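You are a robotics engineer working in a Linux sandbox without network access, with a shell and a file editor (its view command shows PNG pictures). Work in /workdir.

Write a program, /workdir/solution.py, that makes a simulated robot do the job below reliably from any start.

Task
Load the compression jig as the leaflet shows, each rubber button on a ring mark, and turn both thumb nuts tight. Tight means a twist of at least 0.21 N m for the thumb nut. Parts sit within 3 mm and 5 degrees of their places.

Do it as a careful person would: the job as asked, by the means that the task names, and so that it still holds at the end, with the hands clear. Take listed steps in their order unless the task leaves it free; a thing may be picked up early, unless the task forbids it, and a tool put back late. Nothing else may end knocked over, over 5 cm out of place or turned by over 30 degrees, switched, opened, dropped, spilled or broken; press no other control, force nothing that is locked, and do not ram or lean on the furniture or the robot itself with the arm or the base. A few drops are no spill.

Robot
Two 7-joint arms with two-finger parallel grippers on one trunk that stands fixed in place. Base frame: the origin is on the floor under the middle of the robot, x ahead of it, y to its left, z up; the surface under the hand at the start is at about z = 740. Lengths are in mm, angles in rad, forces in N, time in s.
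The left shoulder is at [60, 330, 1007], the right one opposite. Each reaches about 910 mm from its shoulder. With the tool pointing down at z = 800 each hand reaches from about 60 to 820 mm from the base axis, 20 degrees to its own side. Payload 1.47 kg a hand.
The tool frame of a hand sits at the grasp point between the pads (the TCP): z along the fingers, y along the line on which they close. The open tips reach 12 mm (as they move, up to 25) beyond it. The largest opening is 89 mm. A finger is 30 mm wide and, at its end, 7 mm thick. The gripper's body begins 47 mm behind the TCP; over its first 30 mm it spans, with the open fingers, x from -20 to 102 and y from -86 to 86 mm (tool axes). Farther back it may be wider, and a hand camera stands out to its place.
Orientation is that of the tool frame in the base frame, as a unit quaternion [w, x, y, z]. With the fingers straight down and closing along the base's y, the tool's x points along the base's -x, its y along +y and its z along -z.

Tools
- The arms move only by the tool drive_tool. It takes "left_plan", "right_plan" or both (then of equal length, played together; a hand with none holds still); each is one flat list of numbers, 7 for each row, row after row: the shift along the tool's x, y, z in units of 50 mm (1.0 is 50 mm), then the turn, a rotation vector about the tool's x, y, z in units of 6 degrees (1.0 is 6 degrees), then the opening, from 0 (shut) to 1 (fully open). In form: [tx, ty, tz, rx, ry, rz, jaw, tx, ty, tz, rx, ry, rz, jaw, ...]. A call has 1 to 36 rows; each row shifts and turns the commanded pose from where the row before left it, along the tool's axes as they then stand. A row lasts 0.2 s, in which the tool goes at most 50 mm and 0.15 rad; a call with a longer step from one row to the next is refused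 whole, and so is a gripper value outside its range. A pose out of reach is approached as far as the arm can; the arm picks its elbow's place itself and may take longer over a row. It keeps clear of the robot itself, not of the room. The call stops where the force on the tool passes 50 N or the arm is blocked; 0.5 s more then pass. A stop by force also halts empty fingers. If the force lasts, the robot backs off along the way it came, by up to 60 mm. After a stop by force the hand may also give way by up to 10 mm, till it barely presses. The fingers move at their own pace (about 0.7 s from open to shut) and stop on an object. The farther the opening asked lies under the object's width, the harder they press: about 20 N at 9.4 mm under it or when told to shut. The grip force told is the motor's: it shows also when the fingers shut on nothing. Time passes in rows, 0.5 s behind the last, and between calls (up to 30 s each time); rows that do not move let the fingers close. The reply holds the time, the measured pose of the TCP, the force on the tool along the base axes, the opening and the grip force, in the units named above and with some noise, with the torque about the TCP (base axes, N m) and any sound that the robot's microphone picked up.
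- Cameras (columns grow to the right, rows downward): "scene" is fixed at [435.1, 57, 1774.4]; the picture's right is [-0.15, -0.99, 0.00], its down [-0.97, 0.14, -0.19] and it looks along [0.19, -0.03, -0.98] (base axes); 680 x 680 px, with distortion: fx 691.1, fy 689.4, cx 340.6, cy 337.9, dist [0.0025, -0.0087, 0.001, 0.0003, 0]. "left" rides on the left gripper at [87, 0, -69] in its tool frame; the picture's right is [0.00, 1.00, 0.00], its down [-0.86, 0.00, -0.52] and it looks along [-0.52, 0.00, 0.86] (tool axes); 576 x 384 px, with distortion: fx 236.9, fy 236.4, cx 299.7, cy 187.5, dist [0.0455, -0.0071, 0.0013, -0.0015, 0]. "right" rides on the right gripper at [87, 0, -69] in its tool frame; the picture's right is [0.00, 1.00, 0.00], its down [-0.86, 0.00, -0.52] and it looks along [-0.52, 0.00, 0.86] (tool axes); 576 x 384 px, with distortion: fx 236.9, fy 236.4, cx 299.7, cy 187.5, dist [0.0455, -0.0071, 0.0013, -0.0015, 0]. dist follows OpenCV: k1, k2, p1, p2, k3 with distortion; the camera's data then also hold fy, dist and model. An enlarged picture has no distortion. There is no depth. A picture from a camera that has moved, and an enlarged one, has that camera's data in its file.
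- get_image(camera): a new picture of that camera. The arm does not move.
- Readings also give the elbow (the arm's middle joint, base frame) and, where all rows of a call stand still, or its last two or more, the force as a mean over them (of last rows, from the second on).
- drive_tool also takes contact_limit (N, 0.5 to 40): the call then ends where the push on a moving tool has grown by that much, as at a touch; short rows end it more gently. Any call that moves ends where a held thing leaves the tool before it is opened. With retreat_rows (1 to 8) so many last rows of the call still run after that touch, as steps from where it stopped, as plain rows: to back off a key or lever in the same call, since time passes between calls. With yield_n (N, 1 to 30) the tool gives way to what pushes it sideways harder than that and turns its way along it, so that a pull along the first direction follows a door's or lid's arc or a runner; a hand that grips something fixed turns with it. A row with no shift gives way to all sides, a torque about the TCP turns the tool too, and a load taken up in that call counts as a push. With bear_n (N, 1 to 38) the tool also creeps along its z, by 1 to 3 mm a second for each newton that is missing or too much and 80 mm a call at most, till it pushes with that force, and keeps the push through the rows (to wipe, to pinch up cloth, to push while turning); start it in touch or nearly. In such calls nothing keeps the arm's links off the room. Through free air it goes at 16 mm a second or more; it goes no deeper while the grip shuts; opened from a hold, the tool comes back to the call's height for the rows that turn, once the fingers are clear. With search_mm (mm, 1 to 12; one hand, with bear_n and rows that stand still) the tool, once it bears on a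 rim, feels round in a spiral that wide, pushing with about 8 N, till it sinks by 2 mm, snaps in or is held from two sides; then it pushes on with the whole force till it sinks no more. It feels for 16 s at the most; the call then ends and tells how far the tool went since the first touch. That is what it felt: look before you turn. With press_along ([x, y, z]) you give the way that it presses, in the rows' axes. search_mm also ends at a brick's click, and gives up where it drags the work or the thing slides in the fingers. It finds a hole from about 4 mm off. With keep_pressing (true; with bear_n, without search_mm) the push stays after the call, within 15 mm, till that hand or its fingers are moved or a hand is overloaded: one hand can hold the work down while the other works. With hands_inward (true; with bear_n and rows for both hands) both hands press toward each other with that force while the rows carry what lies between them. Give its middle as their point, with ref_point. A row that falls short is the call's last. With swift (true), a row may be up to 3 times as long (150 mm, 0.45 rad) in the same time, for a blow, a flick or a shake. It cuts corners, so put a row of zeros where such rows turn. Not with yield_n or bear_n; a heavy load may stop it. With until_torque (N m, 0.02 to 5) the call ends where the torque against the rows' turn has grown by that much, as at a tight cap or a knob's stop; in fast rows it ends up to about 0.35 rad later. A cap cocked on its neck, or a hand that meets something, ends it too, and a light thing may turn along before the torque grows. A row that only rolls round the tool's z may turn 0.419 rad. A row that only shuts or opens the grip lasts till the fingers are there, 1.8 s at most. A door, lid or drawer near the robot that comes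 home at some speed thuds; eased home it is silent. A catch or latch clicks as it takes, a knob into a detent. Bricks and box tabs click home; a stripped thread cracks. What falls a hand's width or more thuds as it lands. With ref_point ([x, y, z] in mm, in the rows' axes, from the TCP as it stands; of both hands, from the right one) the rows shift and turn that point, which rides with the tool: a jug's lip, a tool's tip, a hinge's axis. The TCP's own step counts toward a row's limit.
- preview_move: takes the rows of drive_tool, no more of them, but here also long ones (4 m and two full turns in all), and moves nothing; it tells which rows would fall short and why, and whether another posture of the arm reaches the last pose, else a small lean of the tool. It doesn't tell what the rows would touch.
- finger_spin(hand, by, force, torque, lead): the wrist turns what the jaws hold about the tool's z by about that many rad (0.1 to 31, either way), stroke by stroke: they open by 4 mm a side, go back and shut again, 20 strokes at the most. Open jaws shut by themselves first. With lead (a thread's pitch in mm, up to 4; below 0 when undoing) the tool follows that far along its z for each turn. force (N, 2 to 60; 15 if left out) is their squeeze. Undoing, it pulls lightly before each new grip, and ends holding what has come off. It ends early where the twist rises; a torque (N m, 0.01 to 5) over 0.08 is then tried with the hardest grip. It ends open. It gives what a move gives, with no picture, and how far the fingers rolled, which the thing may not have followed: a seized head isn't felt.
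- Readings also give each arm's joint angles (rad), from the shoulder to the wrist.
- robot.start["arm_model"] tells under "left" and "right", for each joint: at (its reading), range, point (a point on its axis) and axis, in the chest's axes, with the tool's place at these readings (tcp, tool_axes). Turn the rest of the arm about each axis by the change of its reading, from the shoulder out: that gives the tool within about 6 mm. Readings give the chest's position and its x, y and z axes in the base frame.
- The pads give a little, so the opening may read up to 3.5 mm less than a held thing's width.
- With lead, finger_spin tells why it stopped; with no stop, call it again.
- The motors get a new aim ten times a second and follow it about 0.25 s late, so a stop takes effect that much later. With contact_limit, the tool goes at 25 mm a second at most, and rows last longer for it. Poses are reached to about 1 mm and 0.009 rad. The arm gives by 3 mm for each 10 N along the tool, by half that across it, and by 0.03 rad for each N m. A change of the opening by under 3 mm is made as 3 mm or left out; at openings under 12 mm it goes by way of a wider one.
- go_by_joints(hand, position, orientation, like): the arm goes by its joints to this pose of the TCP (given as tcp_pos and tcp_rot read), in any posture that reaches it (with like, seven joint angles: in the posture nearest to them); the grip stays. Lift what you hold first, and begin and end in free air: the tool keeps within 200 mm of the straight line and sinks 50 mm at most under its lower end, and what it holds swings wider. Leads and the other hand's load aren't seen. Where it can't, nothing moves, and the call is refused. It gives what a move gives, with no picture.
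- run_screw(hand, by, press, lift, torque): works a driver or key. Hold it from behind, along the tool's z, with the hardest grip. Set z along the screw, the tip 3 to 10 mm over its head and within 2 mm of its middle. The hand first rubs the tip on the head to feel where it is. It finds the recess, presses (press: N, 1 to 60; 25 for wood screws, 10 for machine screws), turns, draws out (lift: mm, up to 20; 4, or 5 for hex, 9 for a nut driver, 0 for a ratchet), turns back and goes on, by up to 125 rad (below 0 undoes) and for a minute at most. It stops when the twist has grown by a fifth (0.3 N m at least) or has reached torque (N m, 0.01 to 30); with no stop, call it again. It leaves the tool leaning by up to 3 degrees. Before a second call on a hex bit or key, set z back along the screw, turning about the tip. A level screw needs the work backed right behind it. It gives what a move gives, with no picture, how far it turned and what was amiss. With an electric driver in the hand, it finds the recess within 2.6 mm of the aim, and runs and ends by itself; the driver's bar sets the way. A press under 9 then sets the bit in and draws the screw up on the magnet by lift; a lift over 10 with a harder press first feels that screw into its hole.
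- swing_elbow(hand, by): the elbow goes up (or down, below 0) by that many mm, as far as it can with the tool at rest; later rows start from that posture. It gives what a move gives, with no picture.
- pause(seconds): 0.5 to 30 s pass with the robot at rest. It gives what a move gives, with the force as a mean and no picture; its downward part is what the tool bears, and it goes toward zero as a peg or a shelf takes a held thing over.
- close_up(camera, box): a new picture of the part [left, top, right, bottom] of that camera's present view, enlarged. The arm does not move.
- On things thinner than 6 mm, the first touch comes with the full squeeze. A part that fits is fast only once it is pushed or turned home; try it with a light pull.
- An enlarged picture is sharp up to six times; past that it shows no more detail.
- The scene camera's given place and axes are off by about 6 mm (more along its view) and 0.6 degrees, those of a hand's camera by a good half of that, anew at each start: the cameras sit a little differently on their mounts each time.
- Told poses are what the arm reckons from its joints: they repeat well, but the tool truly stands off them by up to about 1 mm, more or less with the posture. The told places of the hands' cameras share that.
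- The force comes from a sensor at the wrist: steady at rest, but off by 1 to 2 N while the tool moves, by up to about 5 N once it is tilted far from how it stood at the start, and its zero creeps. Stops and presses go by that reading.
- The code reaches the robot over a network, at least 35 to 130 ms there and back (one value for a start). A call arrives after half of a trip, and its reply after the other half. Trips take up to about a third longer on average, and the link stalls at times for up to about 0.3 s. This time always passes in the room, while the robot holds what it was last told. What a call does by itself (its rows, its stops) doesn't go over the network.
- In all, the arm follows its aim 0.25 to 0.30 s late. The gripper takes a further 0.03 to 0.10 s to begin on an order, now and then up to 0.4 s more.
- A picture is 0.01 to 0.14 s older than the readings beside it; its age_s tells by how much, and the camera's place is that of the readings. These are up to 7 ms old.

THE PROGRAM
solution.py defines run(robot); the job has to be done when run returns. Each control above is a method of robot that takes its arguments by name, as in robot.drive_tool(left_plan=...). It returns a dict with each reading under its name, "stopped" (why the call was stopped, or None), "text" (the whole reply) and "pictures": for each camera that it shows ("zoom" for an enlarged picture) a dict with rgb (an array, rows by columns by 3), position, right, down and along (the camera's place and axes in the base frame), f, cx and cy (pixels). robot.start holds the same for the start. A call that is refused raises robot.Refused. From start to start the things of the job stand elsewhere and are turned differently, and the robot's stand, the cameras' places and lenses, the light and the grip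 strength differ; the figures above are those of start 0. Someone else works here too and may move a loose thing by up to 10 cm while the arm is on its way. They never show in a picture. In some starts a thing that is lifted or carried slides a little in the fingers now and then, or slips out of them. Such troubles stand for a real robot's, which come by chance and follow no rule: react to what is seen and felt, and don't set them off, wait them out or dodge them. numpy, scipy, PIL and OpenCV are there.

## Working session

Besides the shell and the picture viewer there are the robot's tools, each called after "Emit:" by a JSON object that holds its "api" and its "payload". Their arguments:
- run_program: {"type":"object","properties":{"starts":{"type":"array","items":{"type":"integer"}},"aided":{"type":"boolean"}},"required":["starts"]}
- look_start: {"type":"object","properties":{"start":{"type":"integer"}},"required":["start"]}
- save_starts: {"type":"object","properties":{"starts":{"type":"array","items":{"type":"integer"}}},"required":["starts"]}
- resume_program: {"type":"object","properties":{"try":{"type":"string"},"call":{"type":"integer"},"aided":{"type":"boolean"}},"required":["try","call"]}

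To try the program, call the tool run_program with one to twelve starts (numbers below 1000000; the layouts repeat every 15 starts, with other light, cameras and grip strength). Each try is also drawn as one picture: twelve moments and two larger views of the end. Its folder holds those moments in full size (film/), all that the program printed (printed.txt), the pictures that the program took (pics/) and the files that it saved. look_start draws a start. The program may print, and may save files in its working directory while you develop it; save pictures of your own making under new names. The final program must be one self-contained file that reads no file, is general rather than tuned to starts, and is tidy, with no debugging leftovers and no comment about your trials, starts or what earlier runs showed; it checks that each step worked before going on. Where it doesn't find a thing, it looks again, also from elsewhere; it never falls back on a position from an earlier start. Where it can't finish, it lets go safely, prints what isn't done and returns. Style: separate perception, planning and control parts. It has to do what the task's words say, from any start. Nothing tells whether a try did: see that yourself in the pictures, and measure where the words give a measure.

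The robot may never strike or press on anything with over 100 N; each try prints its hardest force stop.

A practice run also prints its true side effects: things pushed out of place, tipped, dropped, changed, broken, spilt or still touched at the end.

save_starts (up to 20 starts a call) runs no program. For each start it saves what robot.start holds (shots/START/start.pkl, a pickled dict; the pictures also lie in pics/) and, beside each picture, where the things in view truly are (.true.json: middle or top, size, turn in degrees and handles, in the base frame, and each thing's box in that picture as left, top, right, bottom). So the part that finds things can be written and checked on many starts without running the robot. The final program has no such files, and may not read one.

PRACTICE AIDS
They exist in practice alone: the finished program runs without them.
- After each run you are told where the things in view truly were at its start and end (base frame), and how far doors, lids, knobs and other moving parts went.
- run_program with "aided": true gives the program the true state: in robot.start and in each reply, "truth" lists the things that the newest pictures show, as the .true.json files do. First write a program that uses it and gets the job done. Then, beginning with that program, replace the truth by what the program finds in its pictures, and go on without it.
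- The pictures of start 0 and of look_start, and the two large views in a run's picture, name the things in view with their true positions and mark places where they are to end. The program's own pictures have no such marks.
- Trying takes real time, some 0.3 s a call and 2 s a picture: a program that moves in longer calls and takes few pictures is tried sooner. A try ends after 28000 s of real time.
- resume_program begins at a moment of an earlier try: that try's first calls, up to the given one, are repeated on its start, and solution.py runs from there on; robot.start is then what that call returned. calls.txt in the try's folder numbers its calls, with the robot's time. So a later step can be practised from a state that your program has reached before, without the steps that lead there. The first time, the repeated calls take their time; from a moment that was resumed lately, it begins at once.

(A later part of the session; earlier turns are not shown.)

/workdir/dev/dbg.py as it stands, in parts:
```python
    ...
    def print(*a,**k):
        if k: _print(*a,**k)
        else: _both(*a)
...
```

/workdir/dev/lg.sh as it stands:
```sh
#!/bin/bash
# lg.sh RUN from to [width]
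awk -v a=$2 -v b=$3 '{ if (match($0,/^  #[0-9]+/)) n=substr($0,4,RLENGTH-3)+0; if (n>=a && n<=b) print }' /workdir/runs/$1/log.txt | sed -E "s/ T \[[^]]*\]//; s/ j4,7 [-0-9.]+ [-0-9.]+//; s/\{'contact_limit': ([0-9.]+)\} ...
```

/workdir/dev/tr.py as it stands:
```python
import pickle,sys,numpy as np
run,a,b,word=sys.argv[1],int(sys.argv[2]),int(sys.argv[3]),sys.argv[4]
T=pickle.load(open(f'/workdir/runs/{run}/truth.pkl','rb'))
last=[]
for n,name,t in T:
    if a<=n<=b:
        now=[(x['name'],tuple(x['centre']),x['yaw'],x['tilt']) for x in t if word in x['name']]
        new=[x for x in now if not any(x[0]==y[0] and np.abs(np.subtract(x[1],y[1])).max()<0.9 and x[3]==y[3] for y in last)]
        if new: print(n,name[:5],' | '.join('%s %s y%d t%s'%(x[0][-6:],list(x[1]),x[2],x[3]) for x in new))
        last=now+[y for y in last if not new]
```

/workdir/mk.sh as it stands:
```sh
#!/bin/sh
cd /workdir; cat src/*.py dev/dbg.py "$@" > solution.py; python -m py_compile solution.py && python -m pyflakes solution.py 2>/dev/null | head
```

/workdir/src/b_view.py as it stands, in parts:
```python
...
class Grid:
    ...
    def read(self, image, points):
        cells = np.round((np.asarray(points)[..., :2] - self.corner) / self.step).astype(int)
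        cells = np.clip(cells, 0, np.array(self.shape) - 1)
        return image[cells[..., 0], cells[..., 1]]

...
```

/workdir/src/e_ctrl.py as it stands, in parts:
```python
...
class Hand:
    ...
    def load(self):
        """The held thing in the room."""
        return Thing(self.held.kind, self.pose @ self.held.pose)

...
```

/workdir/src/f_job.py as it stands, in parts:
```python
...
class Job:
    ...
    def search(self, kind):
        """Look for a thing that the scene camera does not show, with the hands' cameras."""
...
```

```bash
cd /workdir && grep -n "def thread_on" -A32 /tmp/src_022/f_job.py; for r in 025_start4011 025_start4023 025_start4024; do echo $r; grep -E "^  #(4[4-9]|5[0-5]) (drive|swing)" runs/$r/log.txt | sed -E 's/ F .* j4,7/ j/' | cut -c1-90; done
```

```text
231:    def thread_on(self, hand, slot, heading):
232-        """Bring a spacer or a plate over the studs and lower it to its seat."""
233-        bench, kind = self.bench, slot.kind
234-        for _ in range(3):
235-            self.aim_at_stud(hand, slot, heading)
236-            free_force = hand.force
237-            stance = carrying(hand.held, bench.seat(slot).p, self.aimed_heading(slot, heading))
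238-            entered = at_height(stance.p, stance.p[2] + bench.stud_end(0)[2] - 5 - bench.seat(slot).floor)
239-            if hand.feel_to(entered, 1.5, 5.0) < 2.0 or hand.slide_down(entered[2], free_force) < 2.0:
240-                break
241-            hand.rise(12.0)
242-        else:
243-            raise Setback(f"the {kind} does not go onto the stud")
244-        if hand.slide_down(stance.p[2], free_force) > 4.0:
245-            self.withdraw(hand)
246-            raise Setback(f"the {kind} does not go down to its seat")
247-        hand.let_go()
248-
249-    def aimed_heading(self, slot, heading):
250-        return heading + (wrap(self.bench.jig.yaw - heading, 180) if slot.kind == "plate" else 0.0)
251-
252-    def aim_at_stud(self, hand, slot, heading):
253-        """Measure the held part against a stud's end, and stand with it right above its place."""
254-        bench = self.bench
255-        heading = self.aimed_heading(slot, heading)
256-        if slot.kind == "plate":
257-            along = max(STUDS, key=lambda stud: bench.stud_end(stud) @ unit(heading))
258-            self.present(hand, bench.seat(slot).p, heading, 36)
259-            view = hand.look()
260-        else:
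261-            along = slot.along
262-            self.present(hand, bench.seat(slot).p, heading, 17 + 0.4 * hand.stance.lean)
263-            end, load = bench.stud_end(along), hand.load
025_start4011
  #45 drive l t83 n5 [687.6  90.9 785.2] j -0.119 -0.162  
  #46 drive l t84 n6 [688.   91.5 770.8] j -0.105 -0.169 {'contact_limit': 4.0} 
  #47 drive l t86 n1 [687.8  91.5 770.7] j -0.105 -0.169  
  #48 drive l t87 n4 [687.2  91.6 795.2] j -0.126 -0.157  
  #49 drive l t89 n7 [727.2  69.7 873.7] j -0.162 -0.108  
  #50 swing l t90 n0 [727.1  69.8 873.8] j -0.162 -0.11 {'hand': 'left', 'by': 200.0} {'le
  #52 drive l t92 n8 [754.4  59.  866. ] j -0.168 -0.089  
  #53 drive l t94 n8 [754.3  58.8 859.7] j -0.164 -0.091 {'contact_limit': 4.0} {'stopped'
  #54 drive l t104 n2 [749.4  59.8 786.8] j -0.122 -0.108 {'bear_n': 5.0, 'search_mm': 4.0
  #55 drive l t105 n8 [748.9  58.9 786.8] j -0.122 -0.108  {'stopped': 'stopped in row 1 (
025_start4023
  #44 swing l t86 n0 [672.5  84.2 830.2] j -0.093 -0.038 {'hand': 'left', 'by': 200.0} {'l
  #46 drive l t87 n5 [672.4  83.3 785. ] j -0.075 -0.042  
  #47 drive l t89 n6 [672.8  82.7 770.3] j -0.068 -0.042 {'contact_limit': 4.0} 
  #48 drive l t90 n1 [673.6  83.5 770.9] j -0.066 -0.044  
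  #49 drive l t92 n4 [672.5  83.1 794.6] j -0.079 -0.038  
  #50 drive l t94 n7 [725.7  68.7 874.5] j -0.099 -0.026  
  #51 swing l t94 n0 [725.7  68.7 874.6] j -0.099 -0.026 {'hand': 'left', 'by': 200.0} {'l
  #53 drive l t97 n8 [753.9  56.7 866.4] j -0.094 -0.021  
  #54 drive l t99 n9 [754.3  56.4 860.2] j -0.093 -0.021 {'contact_limit': 4.0} {'stopped'
  #55 drive l t108 n2 [751.8  56.4 786.7] j -0.065 -0.038 {'bear_n': 5.0, 'search_mm': 4.0
025_start4024
  #45 drive r t82 n5 [668.9  43.4 785.2] j 0.009 0.101  
  #46 drive r t84 n6 [669.1  43.2 770.9] j 0.007 0.103 {'contact_limit': 4.0} 
  #47 drive r t85 n1 [669.1  43.2 770.7] j 0.007 0.103  
  #48 drive r t87 n4 [668.8  43.2 794.5] j 0.01 0.101  
  #49 drive r t89 n7 [727.6  39.2 874.6] j 0.061 0.003  
  #50 swing r t90 n0 [727.5  39.3 874.6] j 0.061 0.003 {'hand': 'right', 'by': 200.0} {'ri
  #52 drive r t92 n8 [753.9  54.7 868.5] j 0.059 0.0  
  #53 drive r t94 n8 [753.3  54.  859.1] j 0.059 0.002 {'contact_limit': 4.0} {'stopped': 
  #54 drive r t98 n20 [753.7  53.8 820.8] j 0.056 0.003 {'contact_limit': 7.0} {'stopped':
  #55 drive r t103 n2 [752.7  53.2 786. ] j 0.058 0.003 {'bear_n': 5.0, 'search_mm': 4.0, 
```

```bash
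cd /workdir && grep -n "def slide_down" -A22 /tmp/src_022/e_ctrl.py; grep -n "def start_nut" -A25 /tmp/src_022/f_job.py; cat > dev/thr.py <<'E'
import re,sys,glob
for f in sorted(glob.glob(sys.argv[1]+'/log.txt')):
    L=open(f).read().split('\n');out=[]
    for i,l in enumerate(L):
        if '= locate_stud' in l:
            kind='plate'
            for k in (i-1,):
                m=re.search(r'(spacer|nut)',L[k])
                if m: kind=m.group(1)
            s=kind[:2]+':'
            for k in range(i+2,i+12):
                if k>=len(L) or 'look' in L[k] or '!!' in L[k]: break
                m=re.match(r'  #(\d+) (\w+) (\w) t\d+ n(\d+) \[\s*([-\d.]+)\s+([-\d.]+)\s+([-\d.]+)',L[k])
                if not m: break
                if 'contact_limit' in L[k] or 'search' in L[k]:
                    s+=('S' if 'search' in L[k] else 'x' if 'stopped' in L[k] else 'o')+'%d '%float(m.group(7))
                else: break
            out.append(s)
    print(f.split('/')[-2][-4:],'|'.join(out))
E
python dev/thr.py 'runs/025*'; python dev/thr.py 'runs/022*'
```

```text
147:    def slide_down(self, z, free_force):
148-        """Lower a part along the studs to the tool's height z, easing off what presses it sideways."""
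149-        for _ in range(5):
150-            push = at_height(self.force - free_force, 0.0)
151-            ease = SIDE_GIVE * push if np.linalg.norm(push) > 2.0 else 0.0
152-            before = self.pose.p[2] - z
153-            left = self.feel_to(at_height(self.pose.p + ease, z), 4.0 if before > 12 else 2.0, 5.0)
154-            if left < 1.5 or before - left < 1.0:
155-                break
156-        return left
157-
158-    def set_opening(self, opening):
159-        self.opening = opening
160-        self.link.drive({self.side: self.still_rows(1)})
161-
162-    def let_go(self):
163-        kind, self.held = self.held.kind, None
164-        self.set_opening(open_for(kind))
165-
166-    def view(self, points=None):
167-        """A view from the hand's camera, placed by the tool's reading; enlarged round the points, if given."""
168-        told = self.pose @ self.lens
169-        if points is None:
298:    def start_nut(self, hand, slot, heading):
299-        """Set a nut over its stud's end and give it its first turns."""
300-        end = self.bench.stud_end(slot.along)[2]
301-        for _ in range(3):
302-            self.aim_at_stud(hand, slot, heading)
303-            hand.feel_to(hand.pose.p - UP * (hand.load.floor - end + 6), 1.0, 3.0)
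304-            if hand.load.floor < end - 1.8:
305-                break
306-            hand.rise(12.0)
307-        else:
308-            raise Setback("the nut does not go over its stud")
309-        self.bench.gaps[slot] = hand.load.floor - self.bench.deck(slot.level).p[2]
310-        hand.held = None
311-        self.spin(slot, LONGEST_SPIN)
312-
313-    def spin(self, slot, angle):
314-        """Turn the nut between the jaws; tells how far it went and whether it is tight."""
315-        hand = self.hands[slot.side]
316-        reply = self.link.call("finger_spin", hand=hand.side, by=float(angle), lead=PITCH, torque=TWIST)
317-        hand.opening = hand.width
318-        rolled = float(reply["fingers rolled"])
319-        self.bench.gaps[slot] -= PITCH * rolled / (2 * np.pi)
320-        return rolled, "torque" in (reply["stopped"] or "")
321-
322-    def sight_nut(self, slot):
323-        """Stand over a nut on its stud and measure its place and height."""
4005 sp:x860 S787 o789 |sp:o856 o788 |pl:o845 o790 |sp:o850 o805 |sp:o851 o803 |pl:o845 o810 |sp:o851 o825 |sp:o850 o824 |pl:x847 S829 o829 |nu:x854 S854 |nu:x854 S854 |nu:x854 S854 
4011 sp:o854 o787 |sp:x859 S786 |sp:x859 S786 o786 |pl:o844 o789 |sp:o850 o804 |sp:o851 o804 |pl:o846 o813 |sp:o851 o824 |sp:o851 o825 |pl:o844 o830 |nu:x855 S854 
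4022 sp:o853 o786 |sp:o853 o786 |pl:o845 o790 |sp:o851 o804 |sp:o851 o804 |pl:o848 o813 |sp:o852 o825 |sp:o850 o823 |pl:o844 o831 |nu:x854 S854 |nu:x853 S853 
4023 sp:o854 o786 |sp:x860 S786 o786 |pl:o844 o790 |sp:o850 o804 |sp:o851 o805 |pl:o844 o810 |sp:o850 o825 |sp:o851 o824 |pl:o844 o830 |nu:x855 S855 |nu:x853 S853 
4024 sp:o857 o789 |sp:x859 x820 S786 o789 |pl:o844 o789 |sp:o852 o804 |sp:o851 x835 S803 o803 |pl:o845 o809 |sp:o851 o824 |sp:o851 o825 |pl:o845 o830 |nu:x855 S855 |nu:x855 S855 |nu:x856 S845 |nu:x855 S844 |nu:x859 S849 |nu:x859 S846 |nu:x857 S844 |nu:x853 S842 
4029 sp:o853 o786 |sp:x859 S786 o786 |pl:o844 o790 |sp:o851 o804 |sp:o851 o803 |pl:o849 o816 |sp:o850 o824 |sp:o851 o824 |pl:o844 o830 |nu:x855 S855 |nu:x854 S854 
4031 sp:o855 o787 |sp:o854 o787 |pl:o844 o790 |sp:o850 o804 |sp:o850 o803 |pl:o844 o812 |sp:o850 o824 |sp:o850 o824 |pl:o845 o831 |nu:x855 S855 |nu:x853 S852 |nu:x853 S852 |nu:x852 S852 
4034 sp:o853 o786 |sp:o854 o786 |pl:o844 o788 |sp:o850 o804 |sp:o851 o804 |pl:o844 o811 |sp:o850 o824 
4005 sp:o855 o786 |sp:o853 o787 |pl:o845 o789 |sp:o854 o805 |sp:o852 o804 |pl:o846 o811 |sp:o852 o824 |sp:o853 o825 |pl:o847 o831 |nu:x858 |nu:x858 |nu:x858 |nu:x858 |nu:x858 
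4011 sp:o855 o787 |sp:o853 o786 |pl:o847 o790 |sp:o852 o804 |sp:o857 o851 x846 x846 |sp:o854 x834 x825 o806 |pl:|pl:|pl:|pl:|pl:|pl:|pl:
4021 sp:o855 o786 |sp:o852 o786 o785 |pl:o844 o788 |sp:o851 o803 |sp:x857 o854 o806 |pl:o845 o809 |sp:o851 o824 |sp:o851 o823 |pl:o845 o831 |nu:x859 |nu:x859 |nu:x858 |nu:x852 
4022 sp:o854 o785 |sp:o854 o786 
4023 
4024 sp:o855 o786 |sp:o855 o786 |pl:o846 o790 |sp:o852 o804 |sp:o854 o806 |pl:|pl:x853 x853 |pl:o844 x812 o812 |sp:o851 o824 |sp:o852 x837 x826 x826 |pl:|pl:|pl:x853 x853 |pl:x853 x853 |pl:x853 x853 |pl:x852 x852 |pl:x852 x852 |pl:x852 x852 
4027 sp:o855 o787 |sp:o854 o786 |pl:o852 o796 |sp:x856 o852 o804 |sp:x857 o857 |sp:o852 o804 |pl:o845 o810 |sp:o853 o824 |sp:o852 o825 |pl:o845 o829 |nu:x859 |nu:x855 |nu:x857 |nu:x853 
4028 sp:o856 o787 |sp:o855 x787 |pl:o844 o788 |sp:o853 o804 |sp:o852 o804 |pl:o846 o810 |sp:o852 o825 |sp:o852 o825 |pl:o846 o830 |nu:x858 |nu:x859 |nu:x857 |nu:x857 |nu:x854 |nu:x853 
4029 sp:o854 o787 |sp:o854 o786 |pl:o845 o790 |sp:o851 o804 |sp:o852 o804 |pl:o846 o810 |sp:o851 o824 |sp:o851 o825 |pl:o849 o833 |nu:x858 |nu:x858 |nu:x858 |nu:x858 |nu:x858 |nu:x858 |nu:x859 |nu:x858 |nu:x859 |nu:x858 |nu:x857 
4031 sp:o854 o786 |sp:o855 o787 |pl:o845 o790 |sp:o853 o804 |sp:o852 o804 |pl:o845 o810 |sp:o853 x834 o825 |sp:o852 o824 |pl:x857 x857 |pl:x857 x857 |pl:x856 x856 |pl:|pl:|pl:|pl:x851 x851 |pl:x851 x851 |pl:x851 x851 |pl:|pl:
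4032 sp:o854 o785 |sp:o855 o786 |pl:o845 o789 |sp:o853 o805 |sp:o852 o804 |pl:o843 o809 |sp:o854 o825 |sp:o852 o825 |pl:o845 o829 |nu:x859 |nu:x858 |nu:x855 
4034 sp:o855 o786 |sp:o855 o786 
```

```bash
cd /workdir && python dev/tr.py 025_start4029 255 345 button | cut -c1-220 | tail -32; dev/lg.sh 025_start4029 304 336 150
```

```text
255 drive button [719.0, -41.0, 762.0] y-116 t0 | button [720.0, 35.0, 762.0] y23 t0 | button [721.0, -4.0, 762.0] y-46 t0 | button [721.0, 36.0, 783.0] y-27 t0 | button [720.0, -2.0, 783.0] y13 t0 | button [720.0, -40.0
270 drive button [721.0, 36.0, 782.0] y-27 t0 | button [720.0, -2.0, 782.0] y13 t0
271 drive button [721.0, 36.0, 783.0] y-27 t0 | button [720.0, -2.0, 783.0] y13 t0
279 drive button [792.0, -177.0, 746.0] y-107 t0
280 drive button [792.0, -179.0, 769.0] y-107 t0
281 drive button [712.0, -66.0, 850.0] y-47 t0
282 swing button [713.0, -66.0, 850.0] y-47 t0
283 close button [712.0, -66.0, 850.0] y-47 t0
284 drive button [720.0, -40.0, 819.0] y-47 t0
285 drive button [721.0, -40.0, 804.0] y-47 t0
286 drive button [721.0, -40.0, 803.0] y-47 t0
293 drive button [699.0, -360.0, 746.0] y-111 t0
294 drive button [698.0, -359.0, 770.0] y-111 t1
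295 drive button [711.0, -33.0, 850.0] y-41 t0
298 drive button [720.0, -3.0, 818.0] y-40 t0
299 drive button [720.0, -40.0, 782.0] y-7 t0 | button [721.0, -3.0, 803.0] y-40 t0
300 drive button [720.0, -40.0, 783.0] y-7 t0
307 drive button [666.0, -190.0, 746.0] y-105 t0
308 drive button [665.0, -190.0, 770.0] y-105 t0
309 drive button [714.0, -4.0, 851.0] y-34 t1
310 swing button [714.0, -4.0, 851.0] y-35 t0
312 drive button [721.0, 36.0, 819.0] y-35 t0
313 drive button [721.0, 34.0, 803.0] y-35 t0
333 drive button [721.0, 36.0, 782.0] y-27 t0 | button [720.0, -2.0, 782.0] y13 t0
334 drive button [720.0, -40.0, 782.0] y-7 t0
 #304 look r f237
 = find_kind gre(665,-188)0.96
 = round_part green [664.76 -187.39 752.5 ] [0.16 0.21 0. ] q0.88
 = find_round_parts gre(665,-187)0.95
 #305 r n5 [661. -188.1 786.9] F [0.6, 0.2, 0.0] w 39.2 0.1 
 #306 r n7 [661.7 -188.2 770.5] F [0.2, 0.0, 0.0] w 39.2 0.1 cl4.0 
 #307 r n1 [661.8 -188.2 770.8] F [0.4, 0.0, 0.3] w 27.7 27.7 
 #308 r n4 [661.4 -188.2 794.5] F [0.6, 0.1, -0.4] w 27.7 28.1 
 #309 r n12 [713.1 -5.8 875.5] F [0.6, 0.3, -0.2] w 27.7 28.3 
 #310 swing r n0 [713.1 -6.2 875.5] F [0.6, 0.0, 0.1] w 27.7 28.0 {'hand': 'right', 'by': 200.0} {'right hand out of reach, approached as far as the '
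 #311 look r f559
 = held_part green [713.56 -3.22 857.22] [-0.13 0.01 0. ] q0.43
 = marks [720.33 -1.85 797. ] [1.15 -0.05 0. ] [0. 0. -0.] q1.00
 #312 r n8 [719.7 33.7 844.2] F [0.2, 0.4, 0.0] w 27.7 27.6 
 #313 r n9 [720.4 32.2 828.1] F [0.5, 0.5, -0.1] w 27.7 28.3 cl3.0 
 #314 r n1 [720.4 32.3 828.1] F [0.4, 0.3, 0.2] w 38.5 0.0 
 #315 r n5 [720. 32.7 863.7] F [0.5, 0.0, 0.0] w 38.5 0.0 
 #316 r n20 [330.2 -430.8 929. ] F [0.4, 0.3, -0.2] w 38.5 0.1 
 #317 l n18 [674.7 -2.9 882.6] F [0.7, 1.0, -1.7] w 88.6 0.1 
 #318 swing l n0 [674.6 -2.8 882.7] F [0.8, 1.0, -1.6] w 88.6 0.1 {'hand': 'left', 'by': 200.0} {'left hand out of reach, approached as far as the a':
 #319 look l f448
 = jig [720.47 -3.63 756. ] 89.9 [-0.63 -0.19 0. ] [0. 0. 0.02] q0.71
 = marks [720.42 -3.71 816.99] [-0.08 0.05 -0.51] [0. 0. 0.09] q0.16
 = spacer_score q0.61
 = spacer_score q0.58
 = find_round_parts gre(722,33)0.93 gre(722,-4)0.93 gre(721,-41)0.92 spa(720,-76)0.56
 = round_part green [721.69 33.17 809.5 ] [-0.17 -0.3 0. ] q0.84
 = round_part green [721.55 -3.79 809.5 ] [-0.32 -0.16 0. ] q0.82
 = round_part green [721.5 -41. 809.5] [0.34 -0.27 0. ] q0.89
 = plan_filling l plate(560,201)>(720,-3) l24 h-86/-90 d0 r20.0/20.0
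 #320 l n14 [560.1 211.2 832.8] F [-0.2, 0.8, -0.1] w 55.4 0.2 
 #321 swing l n0 [560.5 211.3 833. ] F [-0.3, 0.5, 0.1] w 55.4 0.1 {'hand': 'left', 'by': 200.0} {'left hand out of reach, approached as far as the a'
 #322 look l f237
 = plate [559.78 199. 762.23] [-2.44 0.95 0.23] [0.03 0.31 0.3 ] q0.80
 #323 l n5 [559.2 208. 786.8] F [-0.1, 0.6, 0.0] w 55.4 0.0 
 #324 l n5 [558.9 208.7 774.6] F [-0.2, 0.9, -0.1] w 55.4 0.1 cl4.0 
 #325 l n1 [558.7 208.7 774.6] F [-0.7, 1.0, 0.3] w 46.1 28.1 
 #326 l n4 [558.7 209.2 798.7] F [-0.3, 0.6, -5.1] w 46.1 27.9 
 #327 l n12 [676.9 6.2 863.5] F [-0.1, 0.7, -4.8] w 46.1 28.5 
 #328 swing l n0 [676.8 6.3 863.4] F [-0.1, 0.8, -4.9] w 46.1 27.9 {'hand': 'left', 'by': 200.0} {'left hand out of reach, approached as far as the a'
 #329 look l f237
 = marks [677. -3.27 850.41] [-0.06 0.11 -0.53] [-0.12 0.37 -0.1 ] q0.80
 #330 look l f1049
 = stud [720.52 -75.38 829.5 ] [0.12 0.25 0. ] q0.65
 #331 l n10 [721.4 6.2 856.6] F [0.0, 0.6, -4.9] w 46.1 28.1 
 #332 l n9 [721.2 6.9 844.5] F [-0.7, 0.6, -4.8] w 46.1 28.0 cl4.0 
 #333 l n5 [721.2 6.8 830.2] F [-0.1, 0.2, -4.5] w 46.1 28.4 cl7.0 
 #334 l n1 [721.3 6.8 830.5] F [-0.2, 0.7, 0.3] w 55.4 0.1 
 #335 l n5 [720.8 5.6 863. ] F [0.0, 0.6, 0.2] w 55.4 0.1 
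 #336 l n15 [674.9 -2.5 881.2] F [0.8, 0.9, -1.4] w 88.9 0.0 
```

```bash
cd /workdir && python dev/tr.py 025_start4029 334 500 button | cut -c1-200 | tail; dev/lg.sh 025_start4029 337 365 130; ls runs/025_start4029 runs/025_start4029/film
```

```text
334 drive button [719.0, -41.0, 762.0] y-116 t0 | button [720.0, 35.0, 762.0] y23 t0 | button [721.0, -4.0, 762.0] y-46 t0 | button [721.0, 36.0, 782.0] y-27 t0 | button [720.0, -2.0, 782.0] y13 t0 | 
360 drive button [720.0, 36.0, 782.0] y-27 t0
383 drive button [719.0, -2.0, 782.0] y13 t0 | button [719.0, -40.0, 782.0] y-7 t0 | button [721.0, -41.0, 803.0] y-47 t0
385 finge button [720.0, -4.0, 762.0] y-46 t0
411 finge button [719.0, 35.0, 782.0] y-30 t0 | button [719.0, -3.0, 782.0] y13 t0 | button [719.0, -41.0, 782.0] y-7 t0 | button [721.0, -4.0, 803.0] y-44 t0 | button [719.0, 33.0, 803.0] y-34 t0 | b
418 finge button [721.0, -4.0, 762.0] y-46 t0 | button [718.0, 36.0, 782.0] y-33 t0 | button [718.0, -41.0, 782.0] y-8 t0 | button [721.0, -5.0, 803.0] y-48 t0 | button [715.0, 34.0, 803.0] y-30 t0 | 
425 finge button [721.0, 35.0, 762.0] y22 t0 | button [718.0, 37.0, 782.0] y-35 t0 | button [719.0, -41.0, 782.0] y-8 t0 | button [721.0, -6.0, 803.0] y-52 t0 | button [710.0, 35.0, 803.0] y-27 t0
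432 finge button [719.0, -42.0, 762.0] y-117 t0 | button [721.0, 34.0, 762.0] y22 t0 | button [721.0, -5.0, 762.0] y-46 t0 | button [717.0, 38.0, 782.0] y-37 t0 | button [707.0, 36.0, 803.0] y-23 t0 |
 #337 swing l n0 [675. -2.5 881.2] F [0.9, 0.9, -1.4] w 88.9 0.0 {'hand': 'left', 'by': 200.0} {'left hand out of reach, approache
 #338 look l f445
 = jig [720.31 -3.54 756. ] 89.9 [-0.16 0.27 0. ] [0. 0. -0.02] q0.71
 = marks [721.17 -3.35 817.08] [0.19 -0.86 -0.42] [0. 0. -0.] q1.00
 = plan_filling l nut(528,-130)>(720,68) l0 h-40/-20 d0 r20.0/15.1
 #339 l n9 [527.4 -130.2 826.7] F [0.1, 0.1, -0.4] w 40.0 0.0 
 #340 swing l n0 [527.6 -130. 826.7] F [0.2, -0.1, -0.5] w 40.0 0.0 {'hand': 'left', 'by': 200.0} {'left hand out of reach, approa
 #341 look l f237
 = find_kind 
!! Setback: the nut part is no longer where it was
 #342 l n20 [327.9 429.2 930.2] F [0.3, 0.1, -0.4] w 40.0 0.1 
 #343 r n18 [675.1 -9.5 880.5] F [0.4, -0.2, -0.1] w 88.9 0.0 
 #344 swing r n0 [674.9 -9.3 880.2] F [0.5, -0.1, -0.1] w 88.9 0.2 {'hand': 'right', 'by': 200.0} {'right hand out of reach, appro
 #345 look r f424
 = jig [720.47 -0.83 756. ] 90.9 [2.71 -0.15 0. ] [0. 0. 1.] q0.65
 = find_kind 
 = find_kind 
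 = find_round_parts 
 #346 r n18 [329.7 -430.5 927.8] F [0.4, 0.2, -0.2] w 88.9 0.1 
 = survey_bench nut(638,-116)0.98 nut(593,-122)0.98
 = plan_filling l nut(593,-122)>(719,71) l0 h-20/-19 d0 r10.4/15.1
 #349 l n21 [591.2 -122.8 824.9] F [0.3, 0.0, -0.1] w 40.0 0.2 
 #350 swing l n0 [591. -122.5 824.7] F [0.0, 0.1, -0.3] w 40.0 0.0 {'hand': 'left', 'by': 200.0} {'left hand out of reach, approac
 #351 look l f237
 = find_kind nut(595,-124)0.94
 = round_part nut [594.55 -124.66 757. ] [-0.25 -0.26 0. ] q0.92
 = find_round_parts nut(640,-119)0.97 nut(594,-125)0.95
 #352 l n5 [594. -124.6 790. ] F [0.1, 0.1, -0.4] w 40.0 0.0 
 #353 l n9 [595.2 -124.7 768.9] F [0.2, 0.2, -0.1] w 40.0 0.0 cl4.0 
 #354 l n1 [595.2 -124.7 768.6] F [0.1, 0.1, 0.0] w 29.9 27.9 
 #355 l n4 [595.3 -125.1 792.6] F [0.1, 0.1, -1.0] w 29.9 28.4 
 #356 l n13 [703.2 76.5 873.2] F [0.2, 0.0, -0.8] w 29.9 27.8 
 #357 swing l n0 [703.1 76.3 873.3] F [0.3, 0.0, -0.9] w 29.9 27.2 {'hand': 'left', 'by': 200.0} {'left hand out of reach, approac
 #358 look l f737
 = held_part nut [702.85 76.37 861.7 ] [0.36 -0.07 -0. ] q0.54
 = stud [720.19 68.82 829.5 ] [0.88 -2.33 0. ] q0.57
 #359 l n6 [721. 69.5 863.6] F [0.0, 0.2, -0.9] w 29.9 27.7 
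 #360 l n14 [720.8 68.9 855.5] F [-0.2, -0.2, -1.1] w 29.9 27.7 cl3.0 STOP9 the force on the tool cha
 #361 l n2 [720.6 69. 855.5] F [1.0, -0.5, -0.1] w 29.9 27.7 {'bear_n': 5.0, 'search_mm': 4.0, 'press_along': [-0.0042758611025756
 #362 finge l n0 [719.9 68.5 852. ] F [0.3, 0.0, -0.3] w 45.4 0.0 {'hand': 'left', 'by': 17.0, 'lead': 1.5, 'torque': 0.3} {'finge
 #363 l n3 [719.6 68. 868. ] F [0.4, 0.1, -0.3] w 45.4 0.1 
 #364 l n12 [715.1 71.6 877. ] F [0.3, -0.1, -0.2] w 45.4 0.1 
 #365 look l f1024
 = round_part nut [719.32 69.44 837.84] [0.63 0.86 -1.6 ] q0.74
runs/025_start4029:
calls.txt
film
film.png
log.pkl
log.txt
pics
printed.txt
solution.py
truth.pkl

runs/025_start4029/film:
00_0s.png
01_43s.png
02_83s.png
03_108s.png
04_156s.png
05_220s.png
06_312s.png
07_434s.png
08_601s.png
09_783s.png
10_972s.png
11_1124s.png
```

View /workdir/runs/025_start4029/film.png

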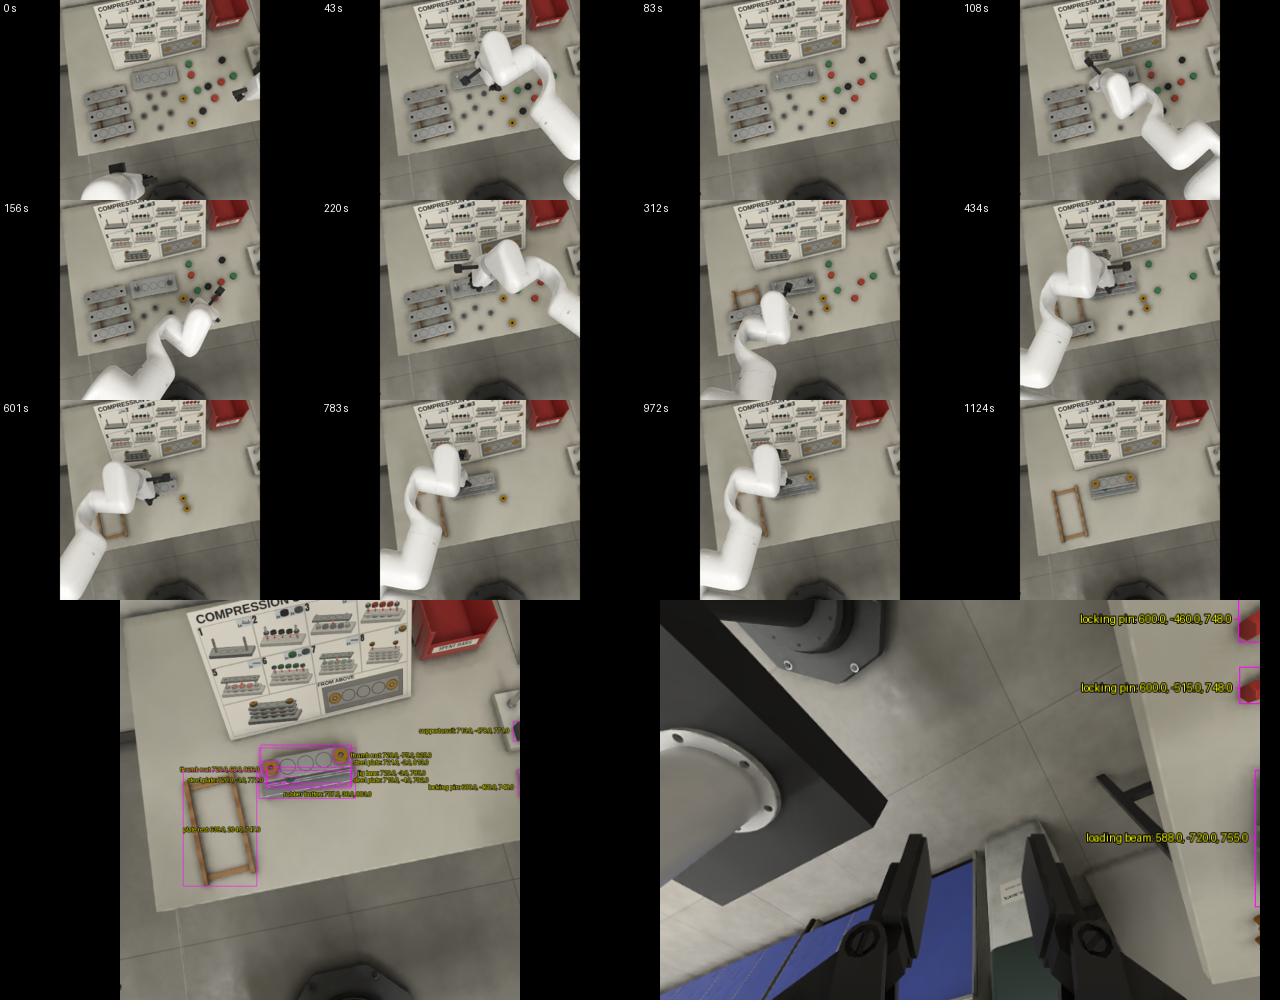

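```bash
cd /workdir && cat > dev/sp.py <<'E'
import re,sys,glob
for f in sorted(glob.glob(sys.argv[1]+'/log.txt')):
    out=[];last=0
    for l in open(f):
        m=re.match(r'  #(\d+) (\w+) (\w) t(\d+)',l)
        if not m: continue
        if m.group(2)=='finge':
            r=re.search(r"'fingers rolled': '([-\d.]+)'",l);by=re.search(r"'by': ([\d.]+)",l)
            out.append('#%s%s %.1f/%.1f%s %ds'%(m.group(1),m.group(3),float(r.group(1)),float(by.group(1)),'T' if 'stopped' in l else '',int(m.group(4))-last))
        last=int(m.group(4))
    print(f.split('/')[-2][-4:],' | '.join(out))
E
python dev/sp.py 'runs/025*'; grep -E "^  #(404|411|418|425|432) " runs/025_start4029/log.txt | cut -c1-600
```

```text
4005 #359l 17.0/17.0 62s | #364l 13.2/13.2 50s | #382r 17.0/17.0 61s | #387r 4.8/4.8 19s | #394r 6.3/6.3 28s | #401l 6.3/6.3 28s | #408r 6.3/6.3 27s | #415l 6.3/6.3 28s | #422r 4.4/6.3T 27s | #429l 1.0/6.3T 16s | #436r 0.0/6.3T 11s
4011 
4022 #380l 17.0/17.0 61s | #385l 10.7/10.7 40s | #403r 17.0/17.0 62s | #408r 7.1/7.1 28s | #415r 6.3/6.3 28s | #422l 6.3/6.3 28s | #429r 6.3/6.3 28s | #436l 6.3/6.3 27s | #443r 2.8/6.3T 24s | #450l 2.3/6.3T 19s | #457r 0.0/6.3T 12s
4023 #352l 17.0/17.0 64s | #357l 11.6/11.6 40s | #375r 17.0/17.0 63s | #380r 5.1/5.1 19s | #387r 6.3/6.3 27s | #394l 6.3/6.3 28s | #401r 6.3/6.3 28s | #408l 6.3/6.3 28s | #415r 4.5/6.3T 27s | #422l 2.6/6.3T 19s | #429r 0.3/6.3T 12s | #436l 0.4/6.3T 13s | #443r 0.3/6.3T 12s | #450l 0.4/6.3T 13s | #457r 0.3/6.3T 12s | #464l 0.0/6.3T 11s
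4024 #376l 17.0/17.0 63s | #381l 10.2/10.2 39s
4029 #362l 17.0/17.0 64s | #367l 12.7/12.7 50s | #385r 17.0/17.0 62s | #390r 11.4/11.4 40s | #397r 6.3/6.3 28s | #404l 6.3/6.3 28s | #411r 4.2/6.3T 27s | #418l 1.1/6.3T 16s | #425r 0.4/6.3T 12s | #432l 0.0/6.3T 12s
4031 #378l 17.0/17.0 61s | #383l 9.6/9.6 39s | #455r 17.0/17.0 60s | #460r 5.9/5.9 19s | #467r 6.3/6.3 29s | #474l 6.3/6.3 29s | #481r 6.3/6.3 29s | #488l 6.3/6.3 29s | #495r 3.1/6.3T 26s | #502l 0.4/6.3T 12s | #509r 0.9/6.3T 16s | #516l 0.4/6.3T 13s | #523r 0.0/6.3T 11s
4034 
  #404 finge l t1000 n0 [720.1  68.6 845.5] F [0.1, -0.4, -0.6] T [0.06, 0.03, 0.01] w 43.9 0.1 j4,7 0.033 0.003 {'hand': 'left', 'by': 6.283185307179586, 'lead': 1.5, 'torque': 0.3} {'fingers rolled': '6.283', 'strokes': '4'}
  #411 finge r t1039 n0 [719.4 -74.1 843.9] F [0.4, 0.3, -0.1] T [-0.05, 0.08, -0.01] w 43.6 0.0 j4,7 0.035 0.442 {'hand': 'right', 'by': 6.283185307179586, 'lead': 1.5, 'torque': 0.3} {'stopped': 'the twist at the wrist rose to the torque asked for', 'fingers rolled': '4.171', 'strokes': '4'}
  #418 finge l t1068 n0 [720.2  68.3 845.6] F [0.4, -0.3, -0.3] T [0.04, 0.07, 0.02] w 43.6 0.1 j4,7 0.241 -1.26 {'hand': 'left', 'by': 6.283185307179586, 'lead': 1.5, 'torque': 0.3} {'stopped': 'the twist at the wrist rose to the torque asked for', 'fingers rolled': '1.1', 'strokes': '3'}
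  #425 finge r t1093 n0 [717.7 -74.1 844.3] F [0.7, 0.0, -0.1] T [-0.01, 0.13, -0.01] w 44.6 0.1 j4,7 -0.016 0.461 {'hand': 'right', 'by': 6.283185307179586, 'lead': 1.5, 'torque': 0.3} {'stopped': 'the twist at the wrist rose to the torque asked for', 'fingers rolled': '0.367', 'strokes': '2'}
  #432 finge l t1118 n0 [718.9  69.5 845.2] F [0.5, -0.1, -0.4] T [0.02, 0.1, 0.02] w 43.6 0.0 j4,7 0.204 -0.047 {'hand': 'left', 'by': 6.283185307179586, 'lead': 1.5, 'torque': 0.3} {'stopped': 'the twist at the wrist rose to the torque asked for', 'fingers rolled': '0.017', 'strokes': '2'}
```

```bash
cd /workdir && cat > dev/endb.py <<'E'
import pickle,sys,glob,numpy as np
for d in sorted(glob.glob(sys.argv[1])):
    try: T=pickle.load(open(d+'/truth.pkl','rb'))
    except Exception: continue
    res=[]
    for n,name,t in T:
        if name!='finger_spin': continue
        jig=[x for x in t if 'jig base' in x['name']]
        if not jig: continue
        c=np.array(jig[0]['centre']);a=np.radians(jig[0]['yaw']);u=np.array([np.cos(a),np.sin(a)])
        pl={round((x['centre'][2]-772)/20.3):x for x in t if 'steel plate' in x['name']}
        e=[]
        for x in t:
            if 'button' in x['name']:
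                p=np.array(x['centre'][:2])-c[:2]
                e.append(min(np.linalg.norm(p-k*38*u) for k in(-1,0,1)))
        if e: res.append('%.1f(%d)'%(max(e),len(e)))
    if res: print(d[5:],' '.join(res))
E
python dev/endb.py 'runs/0[12]*'
```

```text
020_start4006 1.0(9) 1.0(9) 1.0(9) 1.0(9) 1.0(9) 1.0(9) 1.0(9) 1.0(9) 1.0(9) 1.4(9) 1.4(9)
020_start4009 2.2(9) 2.2(9) 2.2(9) 2.2(9) 2.2(9) 2.2(9) 2.2(9) 2.2(9) 2.8(9) 2.8(9)
020_start4015 1.4(9) 1.4(9) 1.4(9) 1.4(9) 1.4(9) 1.4(9) 2.2(9) 2.2(9) 2.2(9)
020_start4018 1.4(9) 1.4(9) 2.0(9) 2.0(9) 2.0(9) 2.0(9) 2.0(9) 1.4(9) 1.4(9) 1.4(9)
022_start4005 2.0(9) 2.0(9)
022_start4021 2.0(9) 2.0(9) 2.0(9) 2.0(9) 2.0(9) 2.0(9) 2.0(9) 2.0(9) 2.0(9) 2.0(9) 2.0(9)
022_start4027 1.4(9) 1.4(9) 1.4(9) 1.4(9) 1.4(9) 1.4(9) 1.4(9) 1.4(9) 1.4(9) 2.2(9) 2.2(9) 2.2(9)
022_start4028 1.4(9) 1.4(9) 1.4(9) 1.4(9) 1.4(9) 1.4(9) 1.4(9) 1.4(9) 2.0(9) 2.0(9) 2.0(9)
022_start4029 1.0(9) 1.0(9) 1.0(9)
022_start4032 1.4(9) 1.4(9) 1.4(9) 1.4(9) 1.4(9) 1.4(9) 1.4(9) 1.4(9) 1.4(9) 1.4(9) 1.4(9)
025_start4005 1.7(9) 1.7(9) 1.7(9) 1.7(9) 1.7(9) 1.7(9) 1.7(9) 1.7(9) 1.7(9) 1.6(9) 1.6(9)
025_start4022 1.4(9) 1.4(9) 2.0(9) 2.0(9) 1.4(9) 1.4(9) 1.4(9) 2.2(9) 1.4(9) 1.4(9) 1.4(9)
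025_start4023 1.7(9) 1.7(9) 1.0(9) 1.0(9) 1.0(9) 1.0(9) 1.0(9) 1.0(9) 1.4(9) 1.4(9) 1.4(9) 1.4(9) 1.4(9) 1.4(9) 1.4(9) 1.4(9)
025_start4024 1.4(9) 1.4(9)
025_start4029 1.4(9) 1.4(9) 1.4(9) 1.4(9) 1.4(9) 1.4(9) 2.2(9) 5.1(9) 10.0(9) 13.0(9)
025_start4031 2.0(9) 2.0(9) 2.6(9) 2.6(9) 2.6(9) 2.6(9) 2.6(9) 2.6(9) 2.6(9) 2.6(9) 2.6(9) 2.6(9) 2.6(9)
```

```bash
cd /workdir && cat dev/x1.py | head -20; cat > dev/x2.py <<'E'

def _show(r,tag):
    t=r.get('truth') or []
    print(tag,'t%.0f'%r['time'],' '.join('%s%s'%(list(map(int,x['centre'])),int(x['yaw'])) for x in t if 'button' in x['name'] and x['centre'][1]>20),'|',' '.join('%s t%s'%(x['centre'][2],x['tilt']) for x in t if 'steel' in x['name'] or 'nut' in x['name']))
def run(robot):
    _show(robot.start,'start')
    for k in range(5):
        _show(robot.pause(seconds=20),'pause')
E
./mk.sh dev/x2.py
```

```text
def _work(self):
    print('start',self.link.readings['left_joint angles'],self.link.readings['right_joint angles'])
    self.attempt(self.find_jig)
    for side in ('left','right'):
        hand=self.hands[side];jig=self.bench.jig
        print('parked',hand.reading('joint angles'),hand.reading('elbow'))
        self.travel(hand, camera_stance(side, jig.p-[40,0,0], jig.yaw - 90, 20, 220))
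        def m(t):
            view=hand.look()
            pose,q=locate_marks(view,jig,12,(0,),(5,5,8,0,0,3))
            print(side,t,np.array(hand.reading('joint angles')),hand.reading('elbow'),'err',(pose.p-jig.p).round(1))
        m('nat')
        for by in (-60,-60,-60,-60,-60,100,100,100,60):
            try:
                r=self.link.call('swing_elbow',hand=side,by=by);m(by)
            except Setback as e: print(e)
        self.park(hand)
Job.work=_work
```

Emit:
{"api": "resume_program", "payload": {"try": "025_start4029", "call": 418, "aided": true}}

```text
start 4029: the program ran to its end; ended at 1171 s after 5 calls; force stops 0; side effects: none; picture: runs/026_start4029/film.png
truly, at the start (base frame, mm): jig base middle [758.0, -15.0, 785.0], turned -90.0 degrees; rubber button middle [571.0, -190.0, 746.0], turned -86.0 degrees; rubber button middle [674.0, -238.0, 746.0], turned -97.0 degrees; rubber button middle [782.0, -329.0, 746.0], turned -109.0 degrees; spacer ring middle [680.0, -42.0, 745.0], turned -102.0 degrees; spacer ring middle [678.0, 24.0, 745.0], turned -90.0 degrees; steel plate middle [559.0, 199.0, 758.0], turned -87.0 degrees; rubber button middle [616.0, -254.0, 746.0], turned -97.0 degrees; rubber button middle [683.0, -300.0, 746.0], turned -57.0 degrees; rubber button middle [740.0, -177.0, 746.0], turned -66.0 degrees; spacer ring middle [536.0, 2.0, 745.0], turned -118.0 degrees; spacer ring middle [599.0, 62.0, 745.0], turned -66.0 degrees; steel plate middle [639.0, 204.0, 758.0], turned -87.0 degrees; rubber button middle [699.0, -359.0, 746.0], turned -111.0 degrees; rubber button middle [665.0, -189.0, 746.0], turned -105.0 degrees; rubber button middle [792.0, -178.0, 746.0], turned -107.0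 degrees
truly, at the end (base frame, mm): jig base middle [720.0, -3.0, 785.0], turned -90.0 degrees; rubber button middle [719.0, -41.0, 762.0], turned -117.0 degrees; rubber button middle [720.0, 35.0, 762.0], turned 22.0 degrees; rubber button middle [721.0, -4.0, 762.0], turned -46.0 degrees; spacer ring middle [720.0, -75.0, 761.0], turned -101.0 degrees; spacer ring middle [720.0, 69.0, 761.0], turned -86.0 degrees; steel plate middle [721.0, -2.0, 813.0], turned -90.0 degrees; rubber button middle [718.0, 36.0, 782.0], turned -33.0 degrees; rubber button middle [719.0, -3.0, 782.0], turned 13.0 degrees; spacer ring middle [719.0, 69.0, 801.0], turned -103.0 degrees; spacer ring middle [720.0, 68.0, 781.0], turned -56.0 degrees; steel plate middle [719.0, -4.0, 792.0], turned -90.0 degrees; rubber button middle [721.0, -5.0, 803.0], turned -48.0 degrees; rubber button middle [715.0, 34.0, 803.0], turned -30.0 degrees; spacer ring middle [719.0, -75.0, 801.0], turned -85.0 degrees; spacer ring middle [720.0, -74.0, 781.0], turned -110.0 degrees
start t1068 [720, 35, 762]22 [718, 36, 782]-33 [715, 34, 803]-30 | 813.0 t1 792.0 t0
pause t1089 [720, 35, 762]22 [718, 36, 782]-33 [715, 34, 803]-30 | 813.0 t1 792.0 t0
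pause t1109 [720, 35, 762]22 [718, 36, 782]-33 [715, 34, 803]-30 | 813.0 t1 792.0 t0
pause t1130 [720, 35, 762]22 [718, 36, 782]-33 [715, 34, 803]-30 | 813.0 t1 792.0 t0
pause t1150 [720, 35, 762]22 [718, 36, 782]-33 [715, 34, 803]-30 | 813.0 t1 792.0 t0
pause t1171 [720, 35, 762]22 [718, 36, 782]-33 [715, 34, 803]-30 | 813.0 t1 792.0 t0
```

```bash
cd /workdir && python - <<'E'
import pickle
T=pickle.load(open('runs/025_start4029/truth.pkl','rb'))
for n,name,t in T:
    if n in(404,411,418,432):
        print(n,[ (x['name'][:5],x['centre'],x['yaw'],x['tilt']) for x in t if 'nut' in x['name'] or 'steel' in x['name']], len(t))
print([x for x in T[-1][2] if 'nut' in x['name']][:1], [x for n,_,t in T for x in t if 'nut' in x['name']][-1])
E
cat > dev/x2.py <<'E'

def _show(r,tag):
    t=r.get('truth') or []
    print(tag,'t%.0f'%r['time'],' '.join('%s%s'%(list(map(int,x['centre'])),int(x['yaw'])) for x in t if 'button' in x['name'] and x['centre'][1]>20),'|',' '.join('%s t%s'%(x['centre'][2],x['tilt']) for x in t if 'steel' in x['name'] or 'nut' in x['name']),r['left_force'],r['left_wrist_torque'],r['left_gripper_width'])
def run(robot):
    _show(robot.start,'start')
    _show(robot.drive_tool(left_plan=[0,0,0,0,0,0,0.]),'shut')
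    for k in range(3):
        _show(robot.pause(seconds=10),'pause')
    _show(robot.drive_tool(left_plan=[0,0,0,0,0,0,0.5]),'open')
    _show(robot.pause(seconds=10),'pause')
    for k in range(2):
        r=robot.finger_spin(hand='left',by=1.0,torque=0.22);_show(r,'spin %s %s'%(r['fingers rolled'],r['stopped']))
    for k in range(2):
        _show(robot.drive_tool(left_plan=[0,0,0,0,0,0,0.]),'shut')
        r=robot.drive_tool(left_plan=[0,0,0,0,0,1,0.]*5,until_torque=0.25);_show(r,'turn %s'%r['stopped'])
        _show(robot.drive_tool(left_plan=[0,0,0,0,0,0,0.5]),'open')
E
./mk.sh dev/x2.py
```

```text
404 [('steel', [721.0, -3.0, 813.0], -90.0, 0), ('steel', [721.0, -3.0, 793.0], -90.0, 0)] 16
411 [('steel', [721.0, -2.0, 813.0], -90.0, 1), ('steel', [720.0, -4.0, 792.0], -90.0, 0)] 16
418 [('steel', [721.0, -2.0, 813.0], -90.0, 1), ('steel', [719.0, -4.0, 792.0], -90.0, 0)] 16
432 [('steel', [721.0, -2.0, 813.0], -90.0, 1), ('steel', [719.0, -4.0, 792.0], -90.0, 0)] 16Traceback (most recent call last):
  File "<stdin>", line 6, in <module>
IndexError: list index out of range
```

Emit:
{"api": "resume_program", "payload": {"try": "025_start4029", "call": 418, "aided": true}}

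```text
start 4029: the program ran to its end; ended at 1142 s after 14 calls; force stops 0; side effects: none; picture: runs/027_start4029/film.png
truly, at the start (base frame, mm): jig base middle [758.0, -15.0, 785.0], turned -90.0 degrees; rubber button middle [571.0, -190.0, 746.0], turned -86.0 degrees; rubber button middle [674.0, -238.0, 746.0], turned -97.0 degrees; rubber button middle [782.0, -329.0, 746.0], turned -109.0 degrees; spacer ring middle [680.0, -42.0, 745.0], turned -102.0 degrees; spacer ring middle [678.0, 24.0, 745.0], turned -90.0 degrees; steel plate middle [559.0, 199.0, 758.0], turned -87.0 degrees; rubber button middle [616.0, -254.0, 746.0], turned -97.0 degrees; rubber button middle [683.0, -300.0, 746.0], turned -57.0 degrees; rubber button middle [740.0, -177.0, 746.0], turned -66.0 degrees; spacer ring middle [536.0, 2.0, 745.0], turned -118.0 degrees; spacer ring middle [599.0, 62.0, 745.0], turned -66.0 degrees; steel plate middle [639.0, 204.0, 758.0], turned -87.0 degrees; rubber button middle [699.0, -359.0, 746.0], turned -111.0 degrees; rubber button middle [665.0, -189.0, 746.0], turned -105.0 degrees; rubber button middle [792.0, -178.0, 746.0], turned -107.0 degrees
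truly, at the end (base frame, mm): jig base middle [720.0, -3.0, 785.0], turned -90.0 degrees; steel plate middle [721.0, -2.0, 813.0], turned -90.0 degrees; steel plate middle [719.0, -4.0, 792.0], turned -90.0 degrees; rubber button middle [699.0, 36.0, 803.0], turned -14.0 degrees; steel plate middle [721.0, -4.0, 772.0], turned -90.0 degrees; thumb nut middle [720.0, 69.0, 826.0], turned -77.0 degrees; thumb nut middle [720.0, -75.0, 825.0], turned -136.0 degrees; plate rest middle [639.0, 204.0, 747.0], turned -87.0 degrees; leaflet middle [937.0, -54.0, 873.0], turned -87.0 degrees; locking pin middle [600.0, -460.0, 748.0], turned -90.0 degrees; locking pin middle [600.0, -515.0, 748.0], turned -90.0 degrees; support anvil middle [713.0, -478.0, 771.0], turned -90.0 degrees; loading beam middle [588.0, -720.0, 755.0], turned -90.0 degrees
start t1068  | 813.0 t1 792.0 t0 772.0 t0 826.0 t0 825.0 t0 [0.4, -0.3, -0.3] [0.04, 0.07, 0.02] 43.6
shut t1070  | 813.0 t1 792.0 t0 772.0 t0 826.0 t0 825.0 t0 [0.6, -0.4, 0.3] [0.01, 0.06, 0.05] 28.4
pause t1080  | 813.0 t1 792.0 t0 772.0 t0 826.0 t0 825.0 t0 [2.6, -1.8, -0.3] [0.17, 0.09, 0.03] 28.4
pause t1091  | 813.0 t1 792.0 t0 772.0 t0 826.0 t0 825.0 t0 [0.0, 0.1, 0.2] [0.15, 0.08, 0.04] 28.4
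pause t1101  | 813.0 t1 792.0 t0 772.0 t0 826.0 t0 825.0 t0 [0.4, -0.5, 0.4] [0.25, 0.16, 0.05] 28.4
open t1102  | 813.0 t1 792.0 t0 772.0 t0 826.0 t0 825.0 t0 [0.6, -0.6, -0.3] [0.08, 0.1, 0.02] 44.6
pause t1113  | 813.0 t1 792.0 t0 772.0 t0 826.0 t0 825.0 t0 [0.3, -0.5, -0.2] [0.08, 0.06, 0.01] 44.6
spin 0.017 the twist at the wrist rose to the torque asked for t1124  | 813.0 t1 792.0 t0 772.0 t0 826.0 t0 825.0 t0 [0.8, -0.3, -0.4] [0.05, 0.14, 0.01] 42.8
spin 0.017 the twist at the wrist rose to the torque asked for t1136  | 813.0 t1 792.0 t0 772.0 t0 826.0 t0 825.0 t0 [0.4, -0.3, -0.4] [0.04, 0.07, 0.02] 42.8
shut t1137  | 813.0 t1 792.0 t0 772.0 t0 826.0 t0 825.0 t0 [0.8, -0.8, -0.1] [0.2, 0.06, -0.02] 28.4
turn stopped in row 2 (left hand): the torque grew by the amount asked; the commanded pose is now the measured one t1138  | 813.0 t1 792.0 t0 772.0 t0 826.0 t0 825.0 t0 [-0.1, -0.5, 0.2] [0.16, 0.09, -0.16] 28.4
open t1139  | 813.0 t1 792.0 t0 772.0 t0 826.0 t0 825.0 t0 [0.5, -0.3, -0.7] [0.04, 0.09, 0.01] 44.6
shut t1140  | 813.0 t1 792.0 t0 772.0 t0 826.0 t0 825.0 t0 [1.7, -0.6, -0.7] [0.0, 0.15, 0.02] 28.8
turn stopped in row 2 (left hand): the torque grew by the amount asked; the commanded pose is now the measured one t1141  | 813.0 t1 792.0 t0 772.0 t0 826.0 t0 825.0 t0 [-0.3, 0.0, 0.3] [0.03, 0.05, -0.08] 28.4
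open t1142  | 813.0 t1 792.0 t0 772.0 t0 826.0 t0 825.0 t0 [0.4, -0.3, -0.6] [0.04, 0.07, 0.02] 44.6
```

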